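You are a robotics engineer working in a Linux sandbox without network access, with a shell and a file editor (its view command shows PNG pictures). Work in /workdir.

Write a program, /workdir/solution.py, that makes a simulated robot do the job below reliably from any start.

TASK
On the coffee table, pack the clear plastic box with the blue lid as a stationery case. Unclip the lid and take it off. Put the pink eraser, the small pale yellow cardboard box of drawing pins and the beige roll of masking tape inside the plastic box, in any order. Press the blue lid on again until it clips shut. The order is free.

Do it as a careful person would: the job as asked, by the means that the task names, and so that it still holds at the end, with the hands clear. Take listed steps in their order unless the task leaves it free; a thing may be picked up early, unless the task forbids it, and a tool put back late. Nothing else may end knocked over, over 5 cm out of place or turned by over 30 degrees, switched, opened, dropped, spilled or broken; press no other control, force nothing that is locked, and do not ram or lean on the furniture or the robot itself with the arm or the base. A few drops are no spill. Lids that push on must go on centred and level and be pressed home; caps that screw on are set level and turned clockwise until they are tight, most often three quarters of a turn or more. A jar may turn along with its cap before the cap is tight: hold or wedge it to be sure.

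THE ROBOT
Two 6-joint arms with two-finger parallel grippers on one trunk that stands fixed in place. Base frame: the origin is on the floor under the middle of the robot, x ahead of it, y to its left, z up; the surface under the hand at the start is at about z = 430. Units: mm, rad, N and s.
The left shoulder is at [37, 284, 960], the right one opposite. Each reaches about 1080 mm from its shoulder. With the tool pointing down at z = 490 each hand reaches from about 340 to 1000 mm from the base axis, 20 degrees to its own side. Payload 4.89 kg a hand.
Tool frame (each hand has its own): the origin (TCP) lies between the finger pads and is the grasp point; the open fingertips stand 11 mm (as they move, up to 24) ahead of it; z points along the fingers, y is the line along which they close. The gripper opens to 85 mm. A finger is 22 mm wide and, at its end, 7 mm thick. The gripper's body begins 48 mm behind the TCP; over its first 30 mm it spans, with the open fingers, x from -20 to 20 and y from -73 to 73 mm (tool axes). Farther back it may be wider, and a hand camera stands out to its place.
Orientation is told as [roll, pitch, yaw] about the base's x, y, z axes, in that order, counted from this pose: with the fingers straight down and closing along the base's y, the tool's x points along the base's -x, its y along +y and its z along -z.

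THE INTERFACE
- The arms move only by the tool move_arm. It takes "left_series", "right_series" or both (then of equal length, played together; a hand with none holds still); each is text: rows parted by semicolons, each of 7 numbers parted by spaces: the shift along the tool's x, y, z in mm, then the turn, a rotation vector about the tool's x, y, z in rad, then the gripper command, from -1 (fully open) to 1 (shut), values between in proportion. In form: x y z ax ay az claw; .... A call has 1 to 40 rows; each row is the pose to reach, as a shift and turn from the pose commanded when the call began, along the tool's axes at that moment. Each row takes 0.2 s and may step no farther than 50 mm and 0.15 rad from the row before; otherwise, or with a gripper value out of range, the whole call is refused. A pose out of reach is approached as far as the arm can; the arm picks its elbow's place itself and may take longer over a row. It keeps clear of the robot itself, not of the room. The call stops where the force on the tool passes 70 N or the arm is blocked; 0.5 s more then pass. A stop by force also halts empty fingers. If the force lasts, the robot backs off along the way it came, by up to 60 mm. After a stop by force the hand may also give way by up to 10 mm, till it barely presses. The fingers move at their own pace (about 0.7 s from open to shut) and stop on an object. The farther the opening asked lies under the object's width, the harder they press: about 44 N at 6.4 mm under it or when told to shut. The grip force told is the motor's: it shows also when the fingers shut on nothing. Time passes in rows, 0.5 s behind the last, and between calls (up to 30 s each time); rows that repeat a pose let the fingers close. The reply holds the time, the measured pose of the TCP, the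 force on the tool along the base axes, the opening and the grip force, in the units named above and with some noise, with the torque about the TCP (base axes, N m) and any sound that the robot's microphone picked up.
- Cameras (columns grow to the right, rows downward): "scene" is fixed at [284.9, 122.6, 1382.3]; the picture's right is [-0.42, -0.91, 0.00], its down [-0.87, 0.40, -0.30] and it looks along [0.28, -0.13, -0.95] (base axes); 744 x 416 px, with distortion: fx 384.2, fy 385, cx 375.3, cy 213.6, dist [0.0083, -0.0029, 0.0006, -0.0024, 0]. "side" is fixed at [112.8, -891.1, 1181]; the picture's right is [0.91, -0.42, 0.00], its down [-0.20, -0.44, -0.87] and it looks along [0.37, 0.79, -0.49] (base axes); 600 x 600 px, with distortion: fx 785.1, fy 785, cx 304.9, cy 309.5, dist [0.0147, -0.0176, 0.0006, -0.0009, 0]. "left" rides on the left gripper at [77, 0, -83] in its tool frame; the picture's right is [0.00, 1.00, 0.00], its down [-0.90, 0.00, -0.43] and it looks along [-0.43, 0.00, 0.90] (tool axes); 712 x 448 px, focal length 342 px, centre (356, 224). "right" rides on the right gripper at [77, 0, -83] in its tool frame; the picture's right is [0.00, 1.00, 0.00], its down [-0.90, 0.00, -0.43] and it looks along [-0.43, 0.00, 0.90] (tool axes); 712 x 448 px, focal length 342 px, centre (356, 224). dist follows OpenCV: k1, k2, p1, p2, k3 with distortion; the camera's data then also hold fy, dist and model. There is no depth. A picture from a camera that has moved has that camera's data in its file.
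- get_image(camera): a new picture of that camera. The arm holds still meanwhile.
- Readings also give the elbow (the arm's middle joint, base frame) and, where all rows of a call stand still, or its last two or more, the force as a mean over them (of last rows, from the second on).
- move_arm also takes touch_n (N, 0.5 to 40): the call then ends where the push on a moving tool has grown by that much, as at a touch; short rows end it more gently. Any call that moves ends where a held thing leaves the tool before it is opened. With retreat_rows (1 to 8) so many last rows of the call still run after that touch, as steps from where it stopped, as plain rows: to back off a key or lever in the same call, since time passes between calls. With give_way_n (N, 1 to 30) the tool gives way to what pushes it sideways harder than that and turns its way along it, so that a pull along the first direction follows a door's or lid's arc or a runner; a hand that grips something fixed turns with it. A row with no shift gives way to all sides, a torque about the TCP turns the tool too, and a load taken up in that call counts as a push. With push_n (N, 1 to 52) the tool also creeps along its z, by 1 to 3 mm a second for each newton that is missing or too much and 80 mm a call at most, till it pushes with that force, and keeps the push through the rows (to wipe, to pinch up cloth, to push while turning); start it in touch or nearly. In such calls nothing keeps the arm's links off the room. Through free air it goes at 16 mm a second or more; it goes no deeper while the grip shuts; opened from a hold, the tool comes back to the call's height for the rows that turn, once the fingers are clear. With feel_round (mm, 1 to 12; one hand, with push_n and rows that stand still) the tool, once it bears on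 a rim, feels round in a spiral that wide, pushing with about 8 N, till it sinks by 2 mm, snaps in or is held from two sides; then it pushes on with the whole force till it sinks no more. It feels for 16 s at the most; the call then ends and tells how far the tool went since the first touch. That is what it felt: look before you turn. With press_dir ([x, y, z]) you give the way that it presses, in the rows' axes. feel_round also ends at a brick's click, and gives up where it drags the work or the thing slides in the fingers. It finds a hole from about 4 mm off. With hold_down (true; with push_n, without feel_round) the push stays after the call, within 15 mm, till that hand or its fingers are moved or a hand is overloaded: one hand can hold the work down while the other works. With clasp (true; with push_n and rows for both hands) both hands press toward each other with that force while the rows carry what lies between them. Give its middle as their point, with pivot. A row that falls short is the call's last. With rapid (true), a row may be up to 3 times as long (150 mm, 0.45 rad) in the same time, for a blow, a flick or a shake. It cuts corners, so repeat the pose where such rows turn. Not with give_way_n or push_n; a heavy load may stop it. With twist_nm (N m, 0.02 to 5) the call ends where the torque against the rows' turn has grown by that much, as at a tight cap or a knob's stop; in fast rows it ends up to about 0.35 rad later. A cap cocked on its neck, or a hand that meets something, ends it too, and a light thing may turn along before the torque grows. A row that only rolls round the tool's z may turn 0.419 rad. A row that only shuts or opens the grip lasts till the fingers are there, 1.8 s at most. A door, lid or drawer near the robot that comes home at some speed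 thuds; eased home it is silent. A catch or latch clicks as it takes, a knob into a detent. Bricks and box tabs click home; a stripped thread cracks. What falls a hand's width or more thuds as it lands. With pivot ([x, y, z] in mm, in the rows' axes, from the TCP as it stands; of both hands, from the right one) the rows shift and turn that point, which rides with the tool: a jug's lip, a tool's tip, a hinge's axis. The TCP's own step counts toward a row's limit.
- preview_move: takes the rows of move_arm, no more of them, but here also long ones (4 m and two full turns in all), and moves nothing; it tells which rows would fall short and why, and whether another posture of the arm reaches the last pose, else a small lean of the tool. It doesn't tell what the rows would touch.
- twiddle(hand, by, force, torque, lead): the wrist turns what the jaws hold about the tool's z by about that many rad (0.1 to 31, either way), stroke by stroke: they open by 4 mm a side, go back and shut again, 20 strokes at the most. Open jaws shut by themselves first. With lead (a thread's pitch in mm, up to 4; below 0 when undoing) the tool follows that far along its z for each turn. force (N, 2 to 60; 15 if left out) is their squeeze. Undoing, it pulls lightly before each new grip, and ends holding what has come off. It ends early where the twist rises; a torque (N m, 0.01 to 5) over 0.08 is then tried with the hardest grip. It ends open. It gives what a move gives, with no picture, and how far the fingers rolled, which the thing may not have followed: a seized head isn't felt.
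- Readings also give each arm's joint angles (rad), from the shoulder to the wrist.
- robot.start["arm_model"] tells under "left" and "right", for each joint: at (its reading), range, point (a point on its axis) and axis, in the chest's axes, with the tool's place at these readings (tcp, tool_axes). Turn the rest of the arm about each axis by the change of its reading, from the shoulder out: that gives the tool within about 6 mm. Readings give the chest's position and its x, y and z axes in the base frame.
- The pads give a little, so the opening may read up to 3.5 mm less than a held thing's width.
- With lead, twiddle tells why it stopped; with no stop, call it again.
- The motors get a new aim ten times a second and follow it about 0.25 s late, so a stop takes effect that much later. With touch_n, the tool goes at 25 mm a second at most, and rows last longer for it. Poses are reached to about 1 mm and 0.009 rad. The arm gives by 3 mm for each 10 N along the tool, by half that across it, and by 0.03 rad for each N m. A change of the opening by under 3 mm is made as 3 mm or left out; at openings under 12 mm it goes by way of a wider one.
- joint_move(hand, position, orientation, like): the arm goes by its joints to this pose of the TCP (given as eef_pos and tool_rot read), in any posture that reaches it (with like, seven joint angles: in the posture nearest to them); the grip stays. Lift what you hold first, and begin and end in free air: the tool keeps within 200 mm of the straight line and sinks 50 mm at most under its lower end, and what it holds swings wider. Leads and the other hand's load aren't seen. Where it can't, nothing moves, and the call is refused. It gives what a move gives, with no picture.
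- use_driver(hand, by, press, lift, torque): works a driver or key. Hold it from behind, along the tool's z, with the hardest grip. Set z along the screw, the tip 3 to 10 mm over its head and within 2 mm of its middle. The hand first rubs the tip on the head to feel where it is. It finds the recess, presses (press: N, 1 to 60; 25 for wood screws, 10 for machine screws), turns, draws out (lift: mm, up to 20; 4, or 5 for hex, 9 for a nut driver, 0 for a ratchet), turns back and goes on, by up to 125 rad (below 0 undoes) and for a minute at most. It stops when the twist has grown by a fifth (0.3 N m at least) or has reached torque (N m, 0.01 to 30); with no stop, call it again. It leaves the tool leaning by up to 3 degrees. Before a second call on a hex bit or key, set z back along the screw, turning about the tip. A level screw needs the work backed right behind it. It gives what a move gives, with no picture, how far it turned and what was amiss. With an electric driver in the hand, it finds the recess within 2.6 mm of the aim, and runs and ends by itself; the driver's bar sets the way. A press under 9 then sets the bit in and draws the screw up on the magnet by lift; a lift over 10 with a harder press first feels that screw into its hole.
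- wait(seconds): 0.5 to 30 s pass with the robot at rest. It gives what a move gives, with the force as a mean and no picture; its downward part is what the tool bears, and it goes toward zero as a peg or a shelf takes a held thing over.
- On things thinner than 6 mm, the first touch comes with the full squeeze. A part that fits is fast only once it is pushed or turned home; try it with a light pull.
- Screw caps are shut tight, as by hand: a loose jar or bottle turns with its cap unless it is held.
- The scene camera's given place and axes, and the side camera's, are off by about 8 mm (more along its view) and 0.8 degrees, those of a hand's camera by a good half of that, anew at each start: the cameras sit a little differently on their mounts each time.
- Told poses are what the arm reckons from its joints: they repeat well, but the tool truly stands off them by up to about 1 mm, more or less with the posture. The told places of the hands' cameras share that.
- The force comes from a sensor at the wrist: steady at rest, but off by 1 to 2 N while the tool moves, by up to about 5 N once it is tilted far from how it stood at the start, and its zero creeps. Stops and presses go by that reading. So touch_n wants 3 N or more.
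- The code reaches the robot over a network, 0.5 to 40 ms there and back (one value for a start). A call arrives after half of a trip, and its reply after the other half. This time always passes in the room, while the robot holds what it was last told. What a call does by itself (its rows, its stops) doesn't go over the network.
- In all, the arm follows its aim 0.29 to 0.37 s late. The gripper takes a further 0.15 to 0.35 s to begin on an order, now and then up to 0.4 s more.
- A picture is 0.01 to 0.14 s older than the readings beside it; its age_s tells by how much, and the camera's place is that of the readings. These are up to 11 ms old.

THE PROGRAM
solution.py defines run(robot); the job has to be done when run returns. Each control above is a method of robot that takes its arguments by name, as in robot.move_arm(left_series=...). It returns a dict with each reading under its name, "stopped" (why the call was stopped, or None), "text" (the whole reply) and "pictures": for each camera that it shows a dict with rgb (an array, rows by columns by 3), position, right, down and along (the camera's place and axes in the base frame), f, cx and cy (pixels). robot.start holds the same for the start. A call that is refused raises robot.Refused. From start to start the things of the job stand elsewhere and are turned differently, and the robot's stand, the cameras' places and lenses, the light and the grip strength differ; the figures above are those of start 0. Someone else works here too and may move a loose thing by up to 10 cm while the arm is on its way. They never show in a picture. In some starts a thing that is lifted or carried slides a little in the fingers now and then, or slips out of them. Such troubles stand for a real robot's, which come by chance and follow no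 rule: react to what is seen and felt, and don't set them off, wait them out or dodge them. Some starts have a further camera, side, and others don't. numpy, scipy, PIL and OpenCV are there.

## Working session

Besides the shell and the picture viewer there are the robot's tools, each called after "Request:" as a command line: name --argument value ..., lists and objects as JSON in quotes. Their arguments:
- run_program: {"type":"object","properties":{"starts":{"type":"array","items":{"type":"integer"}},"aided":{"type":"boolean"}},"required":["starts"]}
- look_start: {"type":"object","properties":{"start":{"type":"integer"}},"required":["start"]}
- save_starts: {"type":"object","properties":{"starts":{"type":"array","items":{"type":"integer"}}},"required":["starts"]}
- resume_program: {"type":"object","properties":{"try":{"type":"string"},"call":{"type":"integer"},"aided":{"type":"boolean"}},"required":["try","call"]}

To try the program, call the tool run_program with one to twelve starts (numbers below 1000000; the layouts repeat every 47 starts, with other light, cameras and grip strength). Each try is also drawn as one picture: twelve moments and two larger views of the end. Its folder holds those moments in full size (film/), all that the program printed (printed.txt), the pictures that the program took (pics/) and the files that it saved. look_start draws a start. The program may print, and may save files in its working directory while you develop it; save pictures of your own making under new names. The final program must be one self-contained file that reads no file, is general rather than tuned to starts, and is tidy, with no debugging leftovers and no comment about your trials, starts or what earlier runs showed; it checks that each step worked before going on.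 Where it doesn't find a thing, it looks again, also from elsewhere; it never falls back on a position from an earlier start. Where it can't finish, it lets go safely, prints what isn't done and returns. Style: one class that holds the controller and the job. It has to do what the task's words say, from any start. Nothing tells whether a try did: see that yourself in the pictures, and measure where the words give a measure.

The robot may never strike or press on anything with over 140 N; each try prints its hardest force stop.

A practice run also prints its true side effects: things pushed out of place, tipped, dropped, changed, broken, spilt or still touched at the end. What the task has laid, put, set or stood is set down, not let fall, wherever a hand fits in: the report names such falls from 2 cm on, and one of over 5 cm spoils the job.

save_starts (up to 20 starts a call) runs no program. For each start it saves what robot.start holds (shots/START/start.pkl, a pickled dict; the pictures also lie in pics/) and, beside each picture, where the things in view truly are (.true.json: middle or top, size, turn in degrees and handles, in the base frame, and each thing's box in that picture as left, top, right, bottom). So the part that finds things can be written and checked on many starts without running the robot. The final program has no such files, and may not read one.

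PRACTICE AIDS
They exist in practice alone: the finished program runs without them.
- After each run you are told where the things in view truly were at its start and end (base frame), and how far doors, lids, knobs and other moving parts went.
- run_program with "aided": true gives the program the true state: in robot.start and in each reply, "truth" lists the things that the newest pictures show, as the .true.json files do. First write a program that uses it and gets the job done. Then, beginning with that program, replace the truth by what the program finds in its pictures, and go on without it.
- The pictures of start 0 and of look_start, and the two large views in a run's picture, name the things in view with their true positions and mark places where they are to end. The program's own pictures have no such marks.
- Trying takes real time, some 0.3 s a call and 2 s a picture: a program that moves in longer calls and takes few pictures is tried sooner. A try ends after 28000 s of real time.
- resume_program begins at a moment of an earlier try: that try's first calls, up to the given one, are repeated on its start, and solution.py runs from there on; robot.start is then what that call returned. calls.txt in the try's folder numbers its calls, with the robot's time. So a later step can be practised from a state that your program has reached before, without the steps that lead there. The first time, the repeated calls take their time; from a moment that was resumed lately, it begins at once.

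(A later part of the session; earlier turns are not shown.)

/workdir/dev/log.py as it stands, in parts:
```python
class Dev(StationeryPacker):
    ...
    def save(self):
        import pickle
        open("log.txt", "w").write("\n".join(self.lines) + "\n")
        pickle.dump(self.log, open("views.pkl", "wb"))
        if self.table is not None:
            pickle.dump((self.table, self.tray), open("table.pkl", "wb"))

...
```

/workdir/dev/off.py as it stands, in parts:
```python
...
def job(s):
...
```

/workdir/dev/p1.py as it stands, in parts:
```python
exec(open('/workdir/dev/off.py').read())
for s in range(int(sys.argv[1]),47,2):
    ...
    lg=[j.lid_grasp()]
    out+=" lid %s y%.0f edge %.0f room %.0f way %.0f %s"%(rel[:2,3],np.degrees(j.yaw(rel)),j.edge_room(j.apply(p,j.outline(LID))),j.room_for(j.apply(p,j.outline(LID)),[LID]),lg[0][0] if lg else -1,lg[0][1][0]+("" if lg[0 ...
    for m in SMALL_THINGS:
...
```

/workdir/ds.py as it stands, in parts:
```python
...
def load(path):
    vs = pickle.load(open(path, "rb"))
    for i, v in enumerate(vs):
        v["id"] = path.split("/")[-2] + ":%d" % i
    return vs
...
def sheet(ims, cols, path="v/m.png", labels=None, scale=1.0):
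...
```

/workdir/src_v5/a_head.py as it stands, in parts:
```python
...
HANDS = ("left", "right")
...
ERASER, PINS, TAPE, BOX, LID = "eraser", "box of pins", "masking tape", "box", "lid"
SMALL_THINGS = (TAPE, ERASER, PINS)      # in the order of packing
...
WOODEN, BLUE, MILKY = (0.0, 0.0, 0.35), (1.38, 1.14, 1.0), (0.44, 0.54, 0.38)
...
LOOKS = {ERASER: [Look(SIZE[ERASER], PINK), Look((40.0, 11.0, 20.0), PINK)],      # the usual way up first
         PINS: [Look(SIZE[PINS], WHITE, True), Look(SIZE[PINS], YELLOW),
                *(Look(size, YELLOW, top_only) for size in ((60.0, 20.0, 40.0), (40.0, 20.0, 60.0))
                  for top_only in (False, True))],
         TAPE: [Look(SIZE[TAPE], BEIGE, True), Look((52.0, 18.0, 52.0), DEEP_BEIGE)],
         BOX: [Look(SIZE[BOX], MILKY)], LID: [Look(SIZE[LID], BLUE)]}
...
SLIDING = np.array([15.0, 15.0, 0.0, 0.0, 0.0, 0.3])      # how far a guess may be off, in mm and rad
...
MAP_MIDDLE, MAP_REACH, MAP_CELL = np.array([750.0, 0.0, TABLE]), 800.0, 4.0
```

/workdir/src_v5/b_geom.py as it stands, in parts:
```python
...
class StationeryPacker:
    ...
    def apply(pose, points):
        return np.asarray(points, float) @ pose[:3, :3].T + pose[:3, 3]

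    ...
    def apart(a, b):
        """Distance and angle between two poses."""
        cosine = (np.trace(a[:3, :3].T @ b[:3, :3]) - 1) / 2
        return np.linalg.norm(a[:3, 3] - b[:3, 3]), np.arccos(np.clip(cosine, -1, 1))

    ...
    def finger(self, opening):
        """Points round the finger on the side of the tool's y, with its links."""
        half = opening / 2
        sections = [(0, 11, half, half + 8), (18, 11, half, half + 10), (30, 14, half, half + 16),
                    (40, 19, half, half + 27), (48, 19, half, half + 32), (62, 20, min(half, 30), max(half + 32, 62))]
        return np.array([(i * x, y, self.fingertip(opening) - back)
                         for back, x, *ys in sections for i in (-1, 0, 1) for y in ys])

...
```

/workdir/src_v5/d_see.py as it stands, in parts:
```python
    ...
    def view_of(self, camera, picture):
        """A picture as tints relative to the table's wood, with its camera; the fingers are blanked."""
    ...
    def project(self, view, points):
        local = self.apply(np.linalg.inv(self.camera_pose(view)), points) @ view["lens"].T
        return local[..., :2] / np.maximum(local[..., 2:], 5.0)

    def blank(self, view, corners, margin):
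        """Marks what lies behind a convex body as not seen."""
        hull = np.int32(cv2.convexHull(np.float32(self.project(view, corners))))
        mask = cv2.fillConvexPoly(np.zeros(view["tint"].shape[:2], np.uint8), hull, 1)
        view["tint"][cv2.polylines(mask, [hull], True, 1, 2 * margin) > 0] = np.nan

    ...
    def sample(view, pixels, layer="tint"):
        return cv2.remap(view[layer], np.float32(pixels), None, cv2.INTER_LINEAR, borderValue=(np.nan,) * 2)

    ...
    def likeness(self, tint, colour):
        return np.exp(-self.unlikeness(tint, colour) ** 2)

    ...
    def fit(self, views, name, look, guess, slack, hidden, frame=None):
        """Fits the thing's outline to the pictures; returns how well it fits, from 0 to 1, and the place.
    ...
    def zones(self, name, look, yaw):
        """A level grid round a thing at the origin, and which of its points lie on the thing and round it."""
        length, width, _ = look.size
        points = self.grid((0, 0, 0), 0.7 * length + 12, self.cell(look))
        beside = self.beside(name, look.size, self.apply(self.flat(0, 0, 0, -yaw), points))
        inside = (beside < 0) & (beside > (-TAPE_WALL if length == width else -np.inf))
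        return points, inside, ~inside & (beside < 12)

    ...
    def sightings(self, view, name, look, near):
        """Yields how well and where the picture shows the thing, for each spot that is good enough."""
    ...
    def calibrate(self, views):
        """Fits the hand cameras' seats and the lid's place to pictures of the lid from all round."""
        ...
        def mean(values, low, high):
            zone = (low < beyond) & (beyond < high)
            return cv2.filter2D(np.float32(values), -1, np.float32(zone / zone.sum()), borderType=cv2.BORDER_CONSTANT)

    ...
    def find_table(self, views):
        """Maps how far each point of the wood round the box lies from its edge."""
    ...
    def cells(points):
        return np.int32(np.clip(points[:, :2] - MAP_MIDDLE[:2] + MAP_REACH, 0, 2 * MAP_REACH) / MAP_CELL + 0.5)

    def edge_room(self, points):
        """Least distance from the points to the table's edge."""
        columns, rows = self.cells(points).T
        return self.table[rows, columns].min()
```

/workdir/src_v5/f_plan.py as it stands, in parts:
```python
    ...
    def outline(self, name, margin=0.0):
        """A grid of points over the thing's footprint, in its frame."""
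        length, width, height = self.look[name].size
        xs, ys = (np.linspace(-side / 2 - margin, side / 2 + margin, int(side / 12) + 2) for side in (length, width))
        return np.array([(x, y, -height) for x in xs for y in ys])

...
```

```bash
cd /workdir && sed -n 1000,1300p solution.py
```

```text
        return [name for name in SMALL_THINGS if name not in self.packed | self.lost
                and (self.distance(name, self.place[name], way) < 6 or self.distance(name, self.place[name], end) < 20)]

    def work_place(self):
        """The nearest place for the box where the hands can work on it."""
        penalty = (1000.0, 20.0, 0.0)
        box = self.place[BOX]
        best = penalty[self.box_grade(box)], box
        shifts = itertools.product(range(-195, 61, 15), range(-120, 121, 15), np.radians([0, -10, 10, -20, 20]))
        for cost, dx, dy, turn in sorted((np.hypot(dx, dy) + 120 * abs(turn), dx, dy, turn) for dx, dy, turn in shifts):
            if cost >= best[0]:
                break
            place = self.pose((dx, dy, 0)) @ box @ self.flat(0, 0, 0, turn)
            footprint = self.apply(place, self.outline(BOX, 8.0))
            fixed = self.room_for(footprint, (*SMALL_THINGS, BOX, *([LID] if self.clipped else [])))
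            if fixed > 10 and self.edge_room(footprint) > 15 and self.slider(place):
                cost += penalty[self.box_grade(place)] + 60 * len(self.in_the_way(place))
                best = min(best, (cost, place), key=lambda entry: entry[0])
        if best[0] >= penalty[0]:
            raise StepFailed("the box stands where the hands cannot work on it")
        return best[1]

    def slider(self, place):
        """The hand that can slide the box to the place, or None."""
        ends = self.place[BOX], place
        if all(self.can_hold(box) for box in ends):
            return "right"
        pinch = self.raised(self.lid_pinch(), LID_OVER_BOX)
        if self.clipped and all(self.reaches("left", box @ pinch) for box in ends):
            return "left"
        return None

    def slot(self, name):
        """Where the thing is set down, lengthwise across the box, in the box's frame."""
        _, width, height = self.look[name].size
        along, lean = SLOT[name]
        foot = self.pose((along, 0, BOX_FLOOR - BOX_TOP + width / 2 * abs(np.sin(lean))), (0, lean, 0))
        return foot @ self.flat(0, 0, height, np.pi / 2)

    def ways_in(self, hand, name, grasp, box):
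        """The grasp, turned so that the fingers close along the box, as far as the arm gets there."""
        square = np.pi / 2 - np.arctan2(grasp[1, 1], grasp[0, 1])
        turned = [self.flat(0, 0, 0, square + half) @ grasp for half in (0, np.pi)]
        slots = [box @ self.pose((shift, 0, 0)) @ self.slot(name) for shift in (-10, 10)]
        return [way for way in turned if all(self.reaches(hand, slot @ way, 125.0) for slot in slots)]

    def grasps(self, name):
        """Ways to take a small thing, the best first: (hand, grasp, width, opening, fit for packing)."""
        length, width, height = self.look[name].size
        if self.is_round(name):
            turns = [(turn, 0) for turn in range(0, 360, 30)]
        else:
            turns = itertools.product((90, 270) if self.too_tall(name) else (0, 90, 180, 270), (0, 20, -20))
        found = []
        for (turn, skew), hand, lean in itertools.product(turns, HANDS, (0, 12, -12, 24, -24, 36, -36, 48, -48)):
            across = length if turn % 180 else width
            tilt = np.radians(lean)
            middle = self.downward((0, 0, -height / 2), np.radians(turn + skew)) @ self.pose(turn=(0, tilt, 0))
            ahead = (height / 2 - TIP_HEIGHT[name] - 11.0 * abs(np.sin(tilt))) / np.cos(tilt)
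            grasp = self.backed(middle, self.fingertip(across) - ahead)
            pose = self.place[name] @ grasp
            arm = self.room_to_work(hand, pose)
            if arm < 5:
                continue
            opening = across + 16.0 + 0.4 * abs(skew)
            room = min(self.gripper_room(self.backed(pose, back), opening, [name]) for back in (0, 15, 35))
            if room < -2:
                continue
            fit = (across == width and abs(lean) < 15 and not skew
                   and bool(self.ways_in(hand, name, grasp, self.place[BOX])))
            cost = (abs(lean) + 2 * abs(skew) + 30 * (not fit) + 8 * max(0, 8 - room) + 1.5 * max(0, 45 - arm)
                    + 15 * self.times_tried(pose) + abs(self.roll(hand, pose)))
            found.append((cost, hand, grasp, across, opening - 2 * max(0.0, 1 - room), fit))
        return [entry[1:] for entry in sorted(found, key=lambda entry: entry[0])]

    def outline(self, name, margin=0.0):
        """A grid of points over the thing's footprint, in its frame."""
        length, width, height = self.look[name].size
        xs, ys = (np.linspace(-side / 2 - margin, side / 2 + margin, int(side / 12) + 2) for side in (length, width))
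        return np.array([(x, y, -height) for x in xs for y in ys])

    def corners(self, name):
        return np.vstack(self.shape(name, self.look[name]._replace(top_only=False)))

    def free_places(self, name, yaws):
        """Places on the bare table with their costs; those near the box that have much room come first."""
        box, footprint, found = self.place[BOX], self.outline(name), []
        for u, v, yaw in itertools.product(range(-210, 211, 15), range(-240, 301, 15), yaws):
            place = box @ self.flat(u, v, TABLE + self.look[name].size[2] - BOX_TOP, yaw)
            points = self.apply(place, footprint)
            room = min([self.room_for(points, [name])] + [self.distance(LID, zone, points) for zone in self.blocked])
            if BOX in self.lost:
                room = min(room, self.distance(BOX, box, points) - MOST_MOVED)
            edge = self.edge_room(points)
            if room > 10 and edge > 20:
                cramped = max(0.0, 50.0 - room) + 0.5 * max(0.0, 90.0 - edge)
                found.append((cramped + 0.15 * np.hypot(u, v - 30) + 8.0 * abs(yaw), place))
        return sorted(found, key=lambda entry: entry[0])

    def cost_of_taking(self, name):
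        """How awkward it is to take the thing from its place to the box."""
        if name == LID:
            return (self.lid_grasp() or [1000.0])[0]
        return min([1000.0] + [0.0 if fit else 200.0 for *_, fit in self.grasps(name)[:1]])

    def stance(self, name, grasp):
        """How a thing so held is stood on the table, against lying flat.

        A lid held from its inside is laid upside down, or stood on its edge to tip the right way up.
        What stands too tall for the box is set on an edge, so that it tips onto its side.
        """
        if self.too_tall(name):
            turn = grasp[:3, 1] * np.radians(np.copysign(TOPPLING, -grasp[2, 0]))
        elif grasp[2, 2] > 0:
            turn = (np.pi if grasp[2, 2] > 0.7 else -np.sign(grasp[1, 2]) * np.radians(ON_EDGE), 0, 0)
        else:
            return np.eye(4)
        stance = self.pose(turn=turn)
        return self.raised(stance, -self.look[name].size[2] - self.apply(stance, self.corners(name))[:, 2].min())

    def place_for_load(self, hand):
        """A free place where the hand can set down what it holds, and whence it can be taken to the box."""
        name, now = self.load[hand], self.roll(hand, self.aim[hand])
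        stance = self.stance(name, self.grasp[hand])
        grasp, rest = stance @ self.grasp[hand], stance if stance[2, 2] < 0 else np.eye(4)
        turns = np.radians(np.arange(0, 360, 30 if self.is_round(name) else 180))
        options = []
        for cost, place in self.free_places(name, [0.0] if self.is_round(name) else [0.0, np.pi / 2]):
            if len(options) > 40 or any(cost >= best for best, _ in options):
                break
            turned = [place @ self.flat(0, 0, 0, turn) for turn in turns]
            turned = [(8.0 * abs(self.roll(hand, pose @ grasp) - now), pose) for pose in turned
                      if self.room_to_work(hand, pose @ grasp) > 15
                      and self.gripper_room(pose @ grasp, self.width[hand] + 20.0) > 4]
            if turned:
                effort, place = min(turned, key=lambda entry: entry[0])
                self.place[name] = place @ rest
                options.append((cost + effort + self.cost_of_taking(name), place @ stance))
        if not options:
            raise StepFailed(f"there is no free place for the {name}")
        return min(options, key=lambda entry: entry[0])[1]

    # ------------------------------------------------------------------ handling

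    def close_in(self, hand, name, grasp, opening, distances=(110.0, 45.0)):
        """Nears a grasp in stages and looks at the thing at each; returns the grasp's pose."""
        self.take_turn(hand)
        self.tried.append(self.place[name] @ grasp)
        for distance in distances:
            stage = self.backed(self.place[name] @ grasp, distance)
            if distance == distances[-1] or self.arm_room(hand, stage) > 5:
                self.travel(hand, stage, opening)
                view = self.confirm(hand, name)
                if name in SMALL_THINGS:
                    self.check_neighbours(view)
        return self.place[name] @ grasp

    def grip(self, hand, name, grasp, width, opening):
        """Closes the fingers to the opening and checks that they hold something of that width."""
        before = self.opening[hand]
        self.set_jaws(hand, opening)
        self.load[hand], self.grasp[hand], self.width[hand] = name, grasp, width
        if not self.holds(hand):
            self.withdraw(hand, before if self.gap(hand) > 5.0 else opening)
            raise StepFailed(f"the fingers missed the {name}")
        self.tried = []

    def holds(self, hand):
        return self.reading[hand + "_gripper_force"] > 4 and abs(self.gap(hand) - self.width[hand]) < 4.5

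    def check_hold(self, hand):
        if not self.holds(hand):
            raise StepFailed(f"the {self.load[hand]} slipped out of the fingers")

    def withdraw(self, hand, opening, distance=70.0):
        self.set_jaws(hand, opening)
        self.load[hand] = None
        self.back_off(hand, distance)

    def carry(self, hand, place):
        """Brings the held thing to above the place, no higher than it takes to clear what may lie on the way."""
        name, grasp = self.load[hand], self.grasp[hand]
        body = np.vstack([self.outline(name), self.corners(name)])
        carried = np.vstack([self.apply(np.linalg.inv(grasp), body), HAND_BULGES])

        def lifted(pose):
            points = self.apply(pose, carried)
            heights = np.interp(self.outside(BOX, points) - MOST_MOVED, (15.0, 45.0), CARRY_HEIGHTS)
            return self.raised(pose, np.max(heights - points[:, 2]))

        first = lifted(self.aim[hand])
        way = [lifted(pose) for pose in self.route(hand, first, lifted(place @ grasp), 18.0)]
        arrived = self.line(hand, first, *way, step=22.0)
        self.check_hold(hand)
        if not arrived:
            raise StepFailed(f"the {hand} arm was stopped on its way")

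    def set_down(self, hand, place):
        """Sets the held thing on the table.

        An early touch is first taken for an obstacle; at the next place, for a slide in the fingers.
        """
        name = self.load[hand]
        self.carry(hand, place)
        if name == LID:
            self.check_lid_in_hand(hand, self.shoot(hand))
            self.carry(hand, place)
        pose = place @ self.grasp[hand]
        if not self.guarded(hand, self.raised(pose, 12.0), touch=5.0):
            self.guarded(hand, self.raised(pose, 1.0 if name == LID else -1.0), step=2.0)
        self.check_hold(hand)
        if self.tool(hand)[2, 3] - pose[2, 3] > (16.0 if self.blocked else 8.5):
            self.blocked.append(place)
            raise StepFailed(f"something lies where the {name} was to be set down")
        self.put(name, place)
        self.withdraw(hand, self.width[hand] + 14.0)
        if self.too_tall(name):
            self.lost.add(name)

    def pinch_lid(self, hand, grasp):
        """Feels for the lid's recess with one finger and pinches the rim.

        The fingertips come forward as they close; they must not rub on a loose lid, which would tip.
        """
        pose = self.close_in(hand, LID, grasp, PINCH_OPENING)
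        self.line(hand, self.backed(pose, 9.0), step=12.0)
        if not 0 < self.guarded(hand, self.backed(pose, -11.0), touch=3.0, step=1.5) < 14.0:
            raise StepFailed("the lid's recess is not where it was seen")
        growth = self.fingertip(RIM_WIDTH) - self.fingertip(PINCH_OPENING)
        self.line(hand, self.backed(self.tool(hand), growth + (-0.2 if self.clipped else 0.9)), step=2.0)
        self.grip(hand, LID, grasp, RIM_WIDTH, 0.0)

    def pinch_tab(self, hand, grasp):
        pose = self.close_in(hand, LID, grasp, PINCH_OPENING)
        self.line(hand, self.backed(pose, 30.0), step=12.0)
        if self.guarded(hand, pose, step=3.0) > 4.0:
            raise StepFailed("the fingers met something beside the lid's tab")
        self.grip(hand, LID, grasp, TAB_WIDTH, 0.0)

    def take_loose_lid(self):
        """Pinches the loose lid; returns the hand and whether the lid can go on the box so."""
        way = self.lid_grasp()
        if way is None:
            raise StepFailed("no hand can take the lid")
        _, hand, grasp, self.place[LID], fit = way
        (self.pinch_lid if grasp[2, 2] < 0 else self.pinch_tab)(hand, grasp)
        return hand, fit

    def hold_box(self):
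        """Takes the box round its body with the right hand."""
        grasp = self.body_grasp()
        if not self.can_hold(self.place[BOX]):
            raise StepFailed("the right hand does not reach round the box")
        self.take_turn("right")
        self.travel("right", self.backed(self.place[BOX] @ grasp, 80.0), OPEN)
        self.confirm("right", LID if self.clipped else BOX)
        pose = self.place[BOX] @ grasp
        self.line("right", self.backed(pose, 62.0), step=12.0)
        if self.guarded("right", pose, touch=6.0) > 6.0:
            raise StepFailed("the fingers met something on their way round the box")
        self.grip("right", BOX, grasp, BOX_WAIST, 0.0)

    def shift_box(self, place):
        """Slides the box to the place, after taking aside what lies in its way."""
        self.blocked = self.straight(self.place[BOX], place, 40.0)
        for name in self.in_the_way(place):
            hand, _ = self.pick(name)
            self.set_down(hand, self.place_for_load(hand))
        self.blocked = []
        hand = self.slider(place) or "left"
        if hand == "right":
            self.hold_box()
        else:
            self.pinch_lid("left", self.lid_pinch())
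        box, start = self.place[BOX], self.aim[hand]
        goal = place @ np.linalg.inv(box) @ start
        self.line(hand, self.raised(start, 1.5), self.raised(goal, 1.5), goal, step=8.0)
        reached = self.tool(hand) @ np.linalg.inv(start) @ box
        self.put(BOX, self.flat(*reached[:2, 3], BOX_TOP, self.yaw(reached)))
        self.check_hold(hand)
        self.withdraw(hand, self.width[hand] + 20.0, 80.0)

    def let_go(self):
        """Frees both hands after a step has failed: what they still carry is set down."""
        for hand in HANDS:
            name = self.load[hand]
            if name == BOX or (name == LID and self.clipped):
                self.withdraw(hand, self.width[hand] + 28.0, 90.0)
            elif name is not None and not self.holds(hand):
                self.place[name] = self.tool(hand) @ np.linalg.inv(self.grasp[hand])
                self.lost.add(name)
                self.withdraw(hand, self.width[hand] + 5.0)
            elif name is None and self.tool(hand)[2, 3] < TRAVEL_HEIGHT - 20:
                self.back_off(hand, 80.0)
                self.straighten(hand)
        for hand in HANDS:
            if self.load[hand] is not None:
                self.take_turn(hand)
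                self.set_down(hand, self.place_for_load(hand))

    def persist(self, step, *arguments):
```

```bash
cd /workdir && sed -n 1300,1580p solution.py
```

```text
    def persist(self, step, *arguments):
        """Runs a step, and runs it again as long as it fails."""
        for _ in range(TRIES):
            try:
                self.let_go()
                return step(*arguments)
            except self.failures as failure:
                print(f"Trying again: {failure}.")
                reason = failure
        raise StepFailed(reason)

    # ------------------------------------------------------------------ the job

    def unclip(self):
        """Holds the box down and pulls the lid off; the lid stays in the left hand."""
        self.hold_box()
        self.pinch_lid("left", self.lid_pinch(-25.0))
        self.line("left", self.raised(self.aim["left"], 24.0), step=2.0, loaded=True)
        self.check_hold("left")
        if self.clipped:
            raise StepFailed("the lid did not come off")
        self.withdraw("right", OPEN, 120.0)
        self.park("right")

    def lid_lies_free(self):
        lid = self.place[LID]
        return lid[2, 2] > 0.99 and self.room_for(self.apply(lid, self.outline(LID)), [LID]) > 5

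    def take_lid_off(self):
        for _ in range(5):
            self.inspect(LID)
            if self.clipped:
                place = self.work_place()
                if place is not self.place[BOX]:
                    self.shift_box(place)
                    if not self.calibrated:
                        self.calibrate_cameras()
                    self.inspect(LID)
                self.unclip()
                hand = "left"
            elif self.lid_lies_free():
                return
            else:
                hand, _ = self.take_loose_lid()
            self.set_down(hand, self.place_for_load(hand))
        raise StepFailed("the lid does not come to lie free on the table")

    def pick(self, name):
        """Takes a small thing; returns the hand and whether the thing can go into the box so."""
        options = self.grasps(name)
        if not options:
            raise StepFailed(f"no hand can take the {name}")
        hand, grasp, across, opening, fit = options[0]
        clear = max(32.0, self.look[name].size[2] + 12.0)
        pose = self.close_in(hand, name, grasp, opening, (clear + 78.0, clear + 13.0))
        self.line(hand, self.backed(pose, clear), step=12.0)
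        if self.guarded(hand, pose) > 3.0:
            raise StepFailed(f"the fingers met something beside the {name}")
        skew = (np.arctan2(grasp[1, 1], grasp[0, 1]) + np.pi / 4) % (np.pi / 2) - np.pi / 4
        self.grip(hand, name, self.flat(0, 0, 0, -skew) @ grasp, across, across - SQUEEZE)
        self.draw_clear(hand, name)
        return hand, fit

    def draw_clear(self, hand, name):
        """Draws the held thing out from under the box's rim, where it would catch when lifted."""
        nearest = min(self.apply(self.place[name], self.outline(name)), key=lambda point: self.outside(BOX, point))
        room = self.outside(BOX, nearest)
        if room < 10.0 and self.place[name][2, 3] < BOX_TOP:
            away = self.outside(BOX, nearest + np.eye(3)) - room
            self.line(hand, self.pose((10.0 - room) * away + 2.0 * UP) @ self.aim[hand], step=3.0)

    def pack(self, name):
        for _ in range(4):
            if self.lost & {BOX, name}:
                self.inspect(BOX)
            if name in self.lost:
                fallen = self.flat(*self.place[name][:2, 3], BOX_FLOOR + SIZE[name][2], 0.0)
                if not self.search(name):
                    self.place[name] = fallen
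                    if not self.in_box(fallen):
                        raise StepFailed(f"the {name} is nowhere to be seen")
                    print(f"The {name} left the fingers over the box, but cannot be made out there.")
            if self.in_box(self.place[name]):
                self.packed.add(name)
                if self.packed == {TAPE} and self.is_round(TAPE):
                    self.push_to_end()
                return
            if not self.hands_reaching_in(self.place[BOX]):
                self.inspect(BOX)
                self.shift_box(self.work_place())
            hand, fit = self.pick(name)
            if fit:
                self.put_in(hand)
            else:
                self.set_down(hand, self.place_for_load(hand))
        raise StepFailed(f"the {name} cannot be held so that it goes into the box")

    def look_past_load(self, hand):
        """A picture with the held thing blanked."""
        name, view = self.load[hand], self.shoot(hand)
        if name == LID:
            self.check_lid_in_hand(hand, view)
        self.blank(view, self.apply(self.tool(hand) @ np.linalg.inv(self.grasp[hand]), self.corners(name)), 6)
        return [view]

    def watch_box(self, hand):
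        """Looks for the box past the held thing; where it has gone, also from higher up on both sides."""
        start = self.aim[hand]
        for aside, up in ((0.0, 0.0), (50.0, 100.0), (-120.0, 100.0)):
            pose = self.raised(start @ self.pose((aside, 0, 0)), up)
            if up and self.arm_room(hand, pose) > 10:
                self.line(hand, pose, step=20.0)
                self.check_hold(hand)
            if self.spot(BOX, self.look_past_load(hand), self.place[BOX][:3, 3]):
                return
        self.lost.add(BOX)
        raise StepFailed("the box is no longer where it was")

    def hover(self, hand, places):
        """Brings the held thing over the first of its places in the box's frame, following a box that has moved."""
        for _ in range(4):
            before = self.place[BOX]
            self.carry(hand, before @ places[0])
            self.watch_box(hand)
            if self.apart(before, self.place[BOX])[0] < 15:
                self.carry(hand, self.place[BOX] @ places[0])
                return
            if not all(self.reaches(hand, self.place[BOX] @ place @ self.grasp[hand]) for place in places):
                raise StepFailed(f"the box has been moved out of the {hand} hand's reach")
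        raise StepFailed("the box does not stay in its place")

    def put_in(self, hand):
        """Sets the held thing on the box's floor."""
        name = self.load[hand]
        _, width, height = self.look[name].size
        slot, now = self.slot(name), self.roll(hand, self.aim[hand])
        ways = self.ways_in(hand, name, self.grasp[hand], self.place[BOX])
        self.grasp[hand] = min(ways, key=lambda way: abs(self.roll(hand, self.place[BOX] @ slot @ way) - now))
        self.hover(hand, [slot])
        pose = self.place[BOX] @ slot @ self.grasp[hand]
        self.line(hand, self.raised(pose, BOX_TOP + 8.0 - BOX_FLOOR), step=8.0)
        left_over = self.guarded(hand, self.raised(pose, -1.0), step=4.0)
        self.check_hold(hand)
        if left_over > SIZE[BOX][2] - 12.0 - height:
            raise StepFailed(f"the {name} does not go into the box")
        self.place[name] = self.place[BOX] @ slot
        self.withdraw(hand, width + 5.0, 80.0)
        views = [self.view_from(hand, self.raised(self.aim[hand], 50.0))]
        if not (self.spot(BOX, views, self.place[BOX][:3, 3]) and self.spot_in_box(name, views[0])):
            self.lost.add(name)

    def push_to_end(self):
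        """Slides the tape to the near end of the box with the shut fingers, to make room for the rest."""
        box, width = self.place[BOX], SIZE[TAPE][1]
        behind = (np.linalg.inv(box) @ self.place[TAPE])[0, 3] + width / 2 + 13.0
        stops = behind, width + 9.0 - BOX_END
        tips = BOX_FLOOR + 6.0 + self.fingertip(0) - BOX_TOP
        ways = [(hand, [box @ self.downward((along, 0, tips), yaw) for along in stops])
                for hand in HANDS for yaw in (np.pi / 2, -np.pi / 2)]
        ways = [way for way in ways if all(self.reaches(way[0], pose, 90.0) for pose in way[1])]
        if not ways or not stops[1] + 8.0 < behind < 45.0:
            return
        hand, (start, end) = min(ways, key=lambda way: np.dot(self.apart(self.aim[way[0]], way[1][0]), (1, 50)))
        self.take_turn(hand)
        self.travel(hand, self.raised(start, 80.0), 0.0)
        self.set_jaws(hand, 0.0)
        self.line(hand, self.raised(start, 30.0), step=12.0)
        if self.guarded(hand, start) < 4.0:
            self.guarded(hand, end, step=4.0)
            self.line(hand, self.pose(4.0 * box[:3, 0]) @ self.aim[hand], step=4.0)
        self.line(hand, self.raised(self.aim[hand], 90.0), step=15.0)

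    def fetch_lid(self):
        """Takes the loose lid, laying it down anew till it is held so that it can go on; returns the hand."""
        for _ in range(5):
            hand, fit = self.take_loose_lid()
            if fit:
                return hand
            self.set_down(hand, self.place_for_load(hand))
            self.inspect(LID)
        raise StepFailed("the lid cannot be held so that it goes on the box")

    def lay_lid_on(self, hand):
        """Hooks the lid over one end of the box, then over one side, and lets it down level.

        The box is light: drawn against it, the lid slides it into line.
        """
        way = self.lid_way(self.grasp[hand])
        self.hover(hand, way)
        self.carry(hand, self.place[BOX] @ way[1])
        over_end, past_end, drawn, eased, over_side, past_side, snug, level = (
            self.place[BOX] @ place @ self.grasp[hand] for place in way[2:])
        self.line(hand, over_end, step=8.0)
        if self.guarded(hand, past_end, step=2.0) > 2:
            raise StepFailed("the lid's tab does not pass the end of the box")
        self.line(hand, drawn, drawn, eased, step=2.0)
        self.line(hand, over_side, step=5.0)
        self.guarded(hand, past_side, step=2.0)
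        self.line(hand, snug, step=2.0)
        self.guarded(hand, level, touch=12.0)
        self.check_hold(hand)
        if self.apart(self.tool(hand), level)[1] > 0.1:
            raise StepFailed("something keeps the lid from coming down level")
        self.place[LID] = self.place[BOX] @ way[-1]
        self.withdraw(hand, PINCH_OPENING)

    def press_lid(self):
        """Presses the middle of the lid with the shut fingers, harder step by step, till it snaps."""
        tips = (0, 0, self.fingertip(0) - LID_RECESS)
        ways = itertools.product(HANDS, (self.downward(tips, yaw) for yaw in (0.0, np.pi)))
        ways = [(hand, grasp) for hand, grasp in ways if self.reaches(hand, self.place[LID] @ grasp, 90.0)]
        if not ways:
            raise StepFailed("no hand reaches the middle of the lid")
        hand, grasp = ways[0]
        pose = self.close_in(hand, LID, grasp, 0.0, distances=(90.0,))
        self.line(hand, self.backed(pose, 20.0), step=15.0)
        self.guarded(hand, self.backed(pose, -5.0), touch=3.0, step=2.0)
        if abs(self.tool(hand)[2, 3] - tips[2] - BOX_TOP - LID_OVER_BOX - 1.0) < 4.0:
            for _ in range(12):
                if self.clipped or self.force(hand)[2] > MOST_PRESS:
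                    break
                self.line(hand, self.backed(self.aim[hand], -2.0), step=1.0, loaded=True)
        self.line(hand, self.backed(self.aim[hand], 110.0), step=10.0)
        if not self.clipped:
            raise StepFailed("the lid does not clip")

    def shut_box(self):
        if BOX in self.lost:
            self.inspect(BOX)
        self.inspect(LID)
        if not self.clipped:
            if not self.can_shut(self.place[BOX]):
                self.shift_box(self.work_place())
            hand = self.fetch_lid()
            self.lay_lid_on(hand)
            self.lost.add(LID)
            self.examine_lid(self.raised(self.place[LID], -8.0))
            lid = self.place[LID]
            if LID in self.lost or lid[2, 2] < np.cos(0.06) or abs(lid[2, 3] - BOX_TOP - LID_OVER_BOX) > 6.0:
                self.mislaid.append((hand, self.grasp[hand]))
                raise StepFailed("the lid does not sit level on the box")
            self.press_lid()

    def return_box(self):
        """Slides the box back if the work has taken it far from where it belongs."""
        self.inspect(LID)
        distance, angle = self.apart(self.home, self.place[BOX])
        if distance > 33.0 or angle > 0.38:
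            way = [place for place in self.straight(self.place[BOX], self.home, 5.0) if self.slider(place)]
            if not way or self.apart(way[-1], self.home)[0] > 33.0:
                raise StepFailed("no hand reaches to slide the box back")
            self.shift_box(way[-1])

    def leave(self):
        """Puts down what a hand may still hold, right where it is, and takes both hands away."""
        for hand in HANDS:
            if self.load[hand] is not None:
                self.guarded(hand, self.raised(self.aim[hand], TABLE + 25.0 - self.aim[hand][2, 3]))
                self.withdraw(hand, self.width[hand] + 14.0)
        for hand in HANDS * 2:
            with contextlib.suppress(*self.failures):
                self.park(hand)

    def run(self):
        steps = [("find the things", self.survey), ("take the lid off", self.take_lid_off),
                 *((f"pack the {name}", self.pack, name) for name in SMALL_THINGS),
                 ("clip the lid on", self.shut_box), ("put the box back", self.return_box)]
        try:
            while steps:
                self.persist(*steps[0][1:])
                steps.pop(0)
        except StepFailed as failure:
            print(f"Giving up: {failure}. Not done: {', '.join(step[0] for step in steps)}.")
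            with contextlib.suppress(*self.failures):
                self.let_go()
        finally:
            self.leave()


def run(robot):
    StationeryPacker(robot).run()
```

```bash
cd /workdir && cat dev/off.py | head -60; cat runs/037_start109/pics/173_right.json; ls shots | head -80 | tr '\n' ' '
```

```text
import sys,pickle,time,glob,numpy as np
sys.path.insert(0,'/workdir')
exec(''.join(open(f).read() for f in sorted(glob.glob('/workdir/src/[a-g]_*.py')))+open('/workdir/dev/log.py').read())
from lay import truth,start
np.set_printoptions(precision=1,suppress=True,linewidth=200)
def job(s):
    class R: start=start(s%47); Refused=KeyboardInterrupt
    j=Dev(R); j.truth=truth(s%47)
    j.put(BOX,j.true_pose(BOX)); j.tray=j.apply(j.place[BOX],(48,-420,0))[:2]
    for n in SMALL_THINGS: j.put(n,j.true_pose(n))
    j.find_table([j.view_of("scene",R.start["pictures"]["scene"])])
    j.aim=dict(j.rest)
    return j
{"position": [322.1, -57.2, 653.3], "right": [-0.5123, 0.8588, 0.0024], "down": [0.7766, 0.462, 0.4283], "along": [0.3667, 0.2213, -0.9037], "f": 342.0, "cx": 356.0, "cy": 224.0, "age_s": 0.053}0 1 10 11 12 13 14 15 16 17 18 19 2 20 21 22 23 24 25 26 27 28 29 3 30 31 32 33 34 35 36 37 38 39 4 40 41 42 43 44 45 46 47 48 49 5 50 51 52 53 54 55 56 57 58 59 6 7 8 9 
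```

```bash
cd /workdir && cat > dev/r109.py <<'E'
exec(open('/workdir/dev/off.py').read())
import json
from PIL import Image
D='/workdir/runs/037_start109/pics/'
j=job(109)
def view(n):
    p=json.load(open(D+n+'.json')); p['rgb']=np.array(Image.open(D+n+'.png').convert('RGB'))
    v=j.view_of('x',p); v['camera']=n.split('_')[1]
    if v['camera'] in HANDS:
        a=np.arctan2(.43,.9); cam=np.eye(4); cam[:3,3]=(77,0,-83); cam[:3,:3]=np.column_stack([(0,1,0),(-np.cos(a),0,-np.sin(a)),(-np.sin(a),0,np.cos(a))])
        tool=v['told']@np.linalg.inv(cam)
        for side in (-1,1):
            for gap in (56,85): j.blank(v,j.apply(tool,j.finger(gap)*(1,side,1)),7)
    return v
cal=[view(f.split('/')[-1][:-4]) for f in sorted(glob.glob(D+'0[1-6]*.png'))]
j.calibrate(cal[:12]); print(j.mount)
j.find_table([view('002_scene')]+cal)
true=j.place[PINS].copy(); print('true',true[:3,3],'edge room',j.edge_room(true[None,:3,3]))
j.clipped=False; j.lost.discard(PINS)
for n in ('173_right','180_right','183_right','189_left','195_left','206_left','211_right'):
    v=view(n)
    for look in LOOKS[PINS][:2]:
        s,p=j.fit([v],PINS,look,true,SLIDING,0.55)
        points,inside,around=j.zones(PINS,look,0.0)
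        tint=j.sample(v,j.project(v,j.apply(p,points)))
        inner,outer=(tint[z&np.isfinite(tint[...,0])] for z in (inside,around))
        print(n,look.top_only,'score %.2f'%s,'off %.1f %.2f'%j.apart(p,true),'edge %.0f'%j.edge_room(p[None,:3,3]),'fill %.2f'%j.likeness(inner,look.colour).mean(),'wood %.2f'%j.likeness(outer,WOODEN).mean(),np.round(np.median(inner,axis=0)*100), 'sight',[round(a,2) for a,_ in j.sightings(v,PINS,look,true[:3,3])])
Image.fromarray(np.uint8(np.clip(j.table*3,0,255)+60*(j.table>0))).resize((800,800)).save('/tmp/table.png')
E
python dev/r109.py
```

```text
Traceback (most recent call last):
  File "/workdir/dev/r109.py", line 16, in <module>
    j.calibrate(cal[:12]); print(j.mount)
    ~~~~~~~~~~~^^^^^^^^^^
  File "<string>", line 1657, in calibrate
KeyError: 'truth'
```

```bash
cd /workdir && sed -i 's/^j.calibrate(cal\[:12\])/StationeryPacker.calibrate(j,cal[:12])/' dev/r109.py && python dev/r109.py
```

```text
{'left': array([ 0.3,  0.4,  8.3, -0. , -0. ,  0. ]), 'right': array([-1.1, -2.2, -1.7, -0. , -0. ,  0. ])}
true [388. -18. 450.] edge room 0.0
173_right True score 0.96 off 0.1 0.01 edge 0 fill 0.63 wood 0.66 [85. 73.] sight []
173_right False score 0.21 off 1.5 0.02 edge 0 fill 0.00 wood 0.68 [85. 73.] sight []Traceback (most recent call last):
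  File "/workdir/dev/r109.py", line 27, in <module>
    print(n,look.top_only,'score %.2f'%s,'off %.1f %.2f'%j.apart(p,true),'edge %.0f'%j.edge_room(p[None,:3,3]),'fill %.2f'%j.likeness(inner,look.colour).mean(),'wood %.2f'%j.likeness(outer,WOODEN).mean(),np.round(np.median(inner,axis=0)*100), 'sight',[round(a,2) for a,_ in j.sightings(v,PINS,look,true[:3,3])])
                                                                                                                                                                                                                                                                                  ~~~~~~~~~~~^^^^^^^^^^^^^^^^^^^^^^^^
  File "<string>", line 1644, in sightings
AttributeError: 'Dev' object has no attribute 'scores'
```

```bash
cd /workdir && cat dev/log.py; ls runs/*/views.pkl | wc -l; ls runs/03[3-6]*/views.pkl | wc -l; grep -n "def find_table" -A10 src/*.py
```

```text
class Dev(StationeryPacker):
    NAMES = {ERASER: "pink eraser", PINS: "drawing pin box", TAPE: "masking tape roll", BOX: "food box", LID: "lid"}

    def __init__(self, robot):
        self.truth, self.log, self.lines = {}, [], []
        super().__init__(robot)
        self.learn(robot.start)
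        np.set_printoptions(precision=1, suppress=True, linewidth=200)

    def learn(self, reply):
        self.fresh = {t["name"]: t for t in reply.get("truth") or [] if "centre" in t}
        self.truth.update(self.fresh)

    def say(self, *text):
        self.lines.append(" ".join(map(str, ("t%.0f" % self.reading["time"], *text))))

    def persist(self, step, *arguments):
        self.say("STEP", step.__name__, *arguments)
        return super().persist(step, *arguments)

    def let_go(self):
        import sys
        self.say("let go", self.load, sys._getframe(1).f_locals.get("reason", ""))
        super().let_go()

    def note(self, reply):
        super().note(reply)
        for line in reply["text"].splitlines():
            if line.startswith(("heard", "left hand out", "right hand out")) or (line.startswith("stopped") and "as was asked" not in line):
                self.say("  ", line[:150])

    def stack(self):
        import sys
        frames, f = [], sys._getframe(2)
        while f:
            frames.append(f.f_code.co_name + (":" + str(f.f_locals["name"]) if "name" in f.f_locals and f.f_code.co_name in ("confirm", "inspect", "search") else "")); f = f.f_back
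        return frames[:8]

    def shoot(self, camera):
        self.note(self.robot.wait(seconds=0.5))
        reply = self.robot.get_image(camera=camera)
        self.learn(reply)
        picture = reply["pictures"][camera]
        view = self.view_of(camera, picture)
        view["truth"], view["n"] = self.fresh, len(self.log)
        entry = dict({k: v for k, v in picture.items() if k != "rgb"}, png=cv2.imencode(".png", picture["rgb"])[1], stack=self.stack(), camera=camera, told=view["told"],
                     truth=self.fresh, place=dict(self.place), packed=list(self.packed), clipped=self.clipped, mount=dict(self.mount), time=self.reading["time"],
                     lost=set(self.lost), tray=self.tray, look={n: LOOKS[n].index(l) for n, l in self.look.items()})
        if camera in HANDS:
            entry.update(tool=self.tool(camera), gap=self.gap(camera), load=self.load[camera], grasp=self.grasp.get(camera))
        self.log.append(entry)
        return view

    def true_pose(self, name, table=None):
        t = (self.truth if table is None else table).get(self.NAMES[name])
        return t and self.flat(*t["centre"][:2], t["foot_top_z"][1], np.radians(t["yaw"]))

    def error(self, name, table):
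        t = self.true_pose(name, table)
        if t is None:
            return ""
        d = np.linalg.inv(t) @ self.place[name]
        return "err %s y%.0f%s" % (d[:3, 3], 0 if name == TAPE else (np.degrees(self.yaw(d)) + 90) % 180 - 90, " TILT %d" % table[self.NAMES[name]]["tilt"] if table[self.NAMES[name]]["tilt"] > 2 else "")

    def sightings(self, view, name, look, near):
        for score, place in super().sightings(view, name, look, near):
            self.scores.append(round(float(score), 2))
            yield score, place

    def spot(self, name, views, near=None, any_way_up=False):
        self.scores = []
        ok = super().spot(name, views, near, any_way_up)
        self.say("  spot", name, "v%s" % (views[-1]["n"] if views else "-"), self.stack()[0], sorted(self.scores)[::-1][:3], *((self.place[name][:3, 3], "look%d" % LOOKS[name].index(self.look[name]), self.error(name, views[-1]["truth"])) if ok else ("MISSED",)))
        return ok

    def calibrate(self, views):
        try:
            super().calibrate(views)
        finally:
            self.say("calibrated", [v["camera"][0] for v in views], *(np.append(m[:3], m[3:] * 1000) for m in self.mount.values()), self.error(LID, views[-1]["truth"]))

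    def examine_lid(self, rough):
        ok = super().examine_lid(rough)
        lid = self.place[LID]
        self.say("examined", ok, "v%d" % (len(self.log) - 1), lid[:3, 3], "tilt %.1f" % np.degrees(np.arccos(np.clip(lid[2, 2], -1, 1))), self.fresh.get("lid", ""))
        return ok

    def check_lid_in_hand(self, hand, view):
        before = self.grasp[hand]
        super().check_lid_in_hand(hand, view)
        t = self.fresh.get("lid", {})
        self.say("lid in hand v%d" % view["n"], "changed by %.1f %.3f" % self.apart(np.linalg.inv(before), np.linalg.inv(self.grasp[hand])), (self.tool(hand) @ np.linalg.inv(self.grasp[hand]))[:3, 3], t.get("centre"), t.get("foot_top_z"), t.get("tilt"))

    def grip(self, hand, name, grasp, width, opening):
        super().grip(hand, name, grasp, width, opening)
        self.say("grip", hand, name, "gap", self.gap(hand), self.reading[hand + "_gripper_force"])

    def guarded(self, hand, goal, touch=4.0, step=5.0):
        left = super().guarded(hand, goal, touch, step)
        if left:
            self.say("  touch in", self.stack()[0], hand, "left %.1f" % left, self.tool(hand)[:3, 3])
        return left

    def set_down(self, hand, place):
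        self.say("set down", self.load[hand], (np.linalg.inv(self.place[BOX]) @ place)[:2, 3])
        super().set_down(hand, place)

    def shift_box(self, place):
        self.say("shift box by", place[:2, 3] - self.place[BOX][:2, 3])
        super().shift_box(place)

    def save(self):
        import pickle
        open("log.txt", "w").write("\n".join(self.lines) + "\n")
        pickle.dump(self.log, open("views.pkl", "wb"))
        if self.table is not None:
            pickle.dump((self.table, self.tray), open("table.pkl", "wb"))

    def take_loose_lid(self):
        w = self.lid_grasp()
        if w:
            g = w[2]
            self.say("lid grasp", w[1], ("tab" if g[2, 2] > 0 else "end" if abs(g[1, 1]) < .5 else "long"), "lean %.0f" % np.degrees(np.arccos(abs(g[2, 2]))), "fit", w[4], "cost %.0f" % w[0])
        return super().take_loose_lid()
115
39
src/d_see.py:285:    def find_table(self, views):
src/d_see.py-286-        """Maps how far each point of the wood round the box lies from its edge."""
src/d_see.py-287-        _, wood, seen = self.wood_votes(views, 0.0)
src/d_see.py-288-        wood = cv2.morphologyEx(np.uint8(wood > 0.6 * seen), cv2.MORPH_OPEN, np.ones((3, 3)))
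src/d_see.py-289-        table = np.zeros_like(wood)
src/d_see.py-290-        contours = cv2.findContours(wood, cv2.RETR_EXTERNAL, cv2.CHAIN_APPROX_SIMPLE)[0]
src/d_see.py-291-        cv2.drawContours(table, [max(contours, key=cv2.contourArea)], 0, 1, cv2.FILLED)
src/d_see.py-292-        cv2.fillConvexPoly(table, cv2.convexHull(self.cells(self.apply(self.place[BOX], self.outline(BOX, 45.0)))), 1)
src/d_see.py-293-        self.table = MAP_CELL * cv2.distanceTransform(table, cv2.DIST_L2, 5)
src/d_see.py-294-
src/d_see.py-295-    @staticmethod
```

```bash
cd /workdir && cat > dev/tmap.py <<'E'
exec(open('/workdir/dev/off.py').read())
import ds
K=StationeryPacker
ims=[];labs=[]
for f in sorted(glob.glob('/workdir/runs/03[4-6]*/table.pkl')):
    n=int(f.split('start')[1].split('/')[0]); j=job(n)
    table,tray=pickle.load(open(f,'rb')); m=np.uint8(table>0)
    c=cv2.morphologyEx(m,cv2.MORPH_CLOSE,cv2.getStructuringElement(cv2.MORPH_ELLIPSE,(35,35)),borderType=cv2.BORDER_CONSTANT,borderValue=0)|m
    d=MAP_CELL*cv2.distanceTransform(c,cv2.DIST_L2,5)
    im=np.zeros(m.shape+(3,),np.uint8); im[c>0]=(255,0,0); im[m>0]=(160,120,60)
    out=[]
    for s in SMALL_THINGS:
        x,y=K.cells(j.place[s][None,:3,3])[0]; cv2.circle(im,(int(x),int(y)),3,(255,255,255),-1); out.append((int(table[y,x]),int(d[y,x])))
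    cv2.polylines(im,[cv2.convexHull(K.cells(K.apply(j.place[BOX],j.outline(BOX))))],True,(0,0,255))
    print(n,out)
    ims.append(im); labs.append(str(n))
ds.sheet(ims,9,'/tmp/tm.png',labs,0.5)
E
python dev/tmap.py
```

```text
72 [(92, 92), (123, 123), (95, 95)]
73 [(207, 227), (0, 92), (185, 187)]
74 [(78, 78), (145, 145), (179, 179)]
75 [(123, 123), (115, 166), (183, 219)]
77 [(0, 22), (99, 99), (0, 44)]
78 [(0, 47), (117, 117), (139, 139)]
79 [(0, 50), (44, 44), (147, 172)]
80 [(146, 155), (0, 101), (78, 159)]
81 [(64, 64), (140, 140), (192, 192)]
82 [(87, 107), (56, 58), (131, 134)]
83 [(208, 221), (88, 111), (246, 263)]
84 [(0, 44), (43, 52), (91, 109)]
122 [(120, 128), (152, 152), (214, 221)]
123 [(138, 157), (91, 181), (128, 128)]
126 [(0, 50), (47, 47), (179, 181)]
85 [(67, 67), (60, 84), (64, 67)]
86 [(0, 31), (64, 111), (5, 11)]
87 [(134, 135), (48, 123), (61, 61)]
88 [(156, 156), (0, 5), (80, 89)]
89 [(91, 94), (95, 95), (126, 126)]
90 [(132, 151), (53, 53), (0, 16)]
91 [(143, 143), (142, 156), (0, 42)]
92 [(85, 85), (103, 103), (183, 184)]
93 [(87, 87), (52, 52), (67, 67)]
101 [(124, 152), (123, 123), (55, 57)]
102 [(109, 109), (61, 61), (64, 64)]
103 [(247, 258), (36, 36), (193, 193)]
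104 [(216, 216), (151, 151), (117, 117)]
105 [(0, 55), (0, 42), (221, 266)]
106 [(0, 33), (110, 127), (137, 137)]
94 [(139, 139), (117, 118), (176, 176)]
95 [(113, 115), (192, 192), (72, 72)]
96 [(83, 135), (133, 133), (0, 8)]
97 [(158, 181), (111, 111), (87, 87)]
98 [(126, 126), (47, 50), (134, 134)]
99 [(0, 44), (0, 19), (95, 104)]
```

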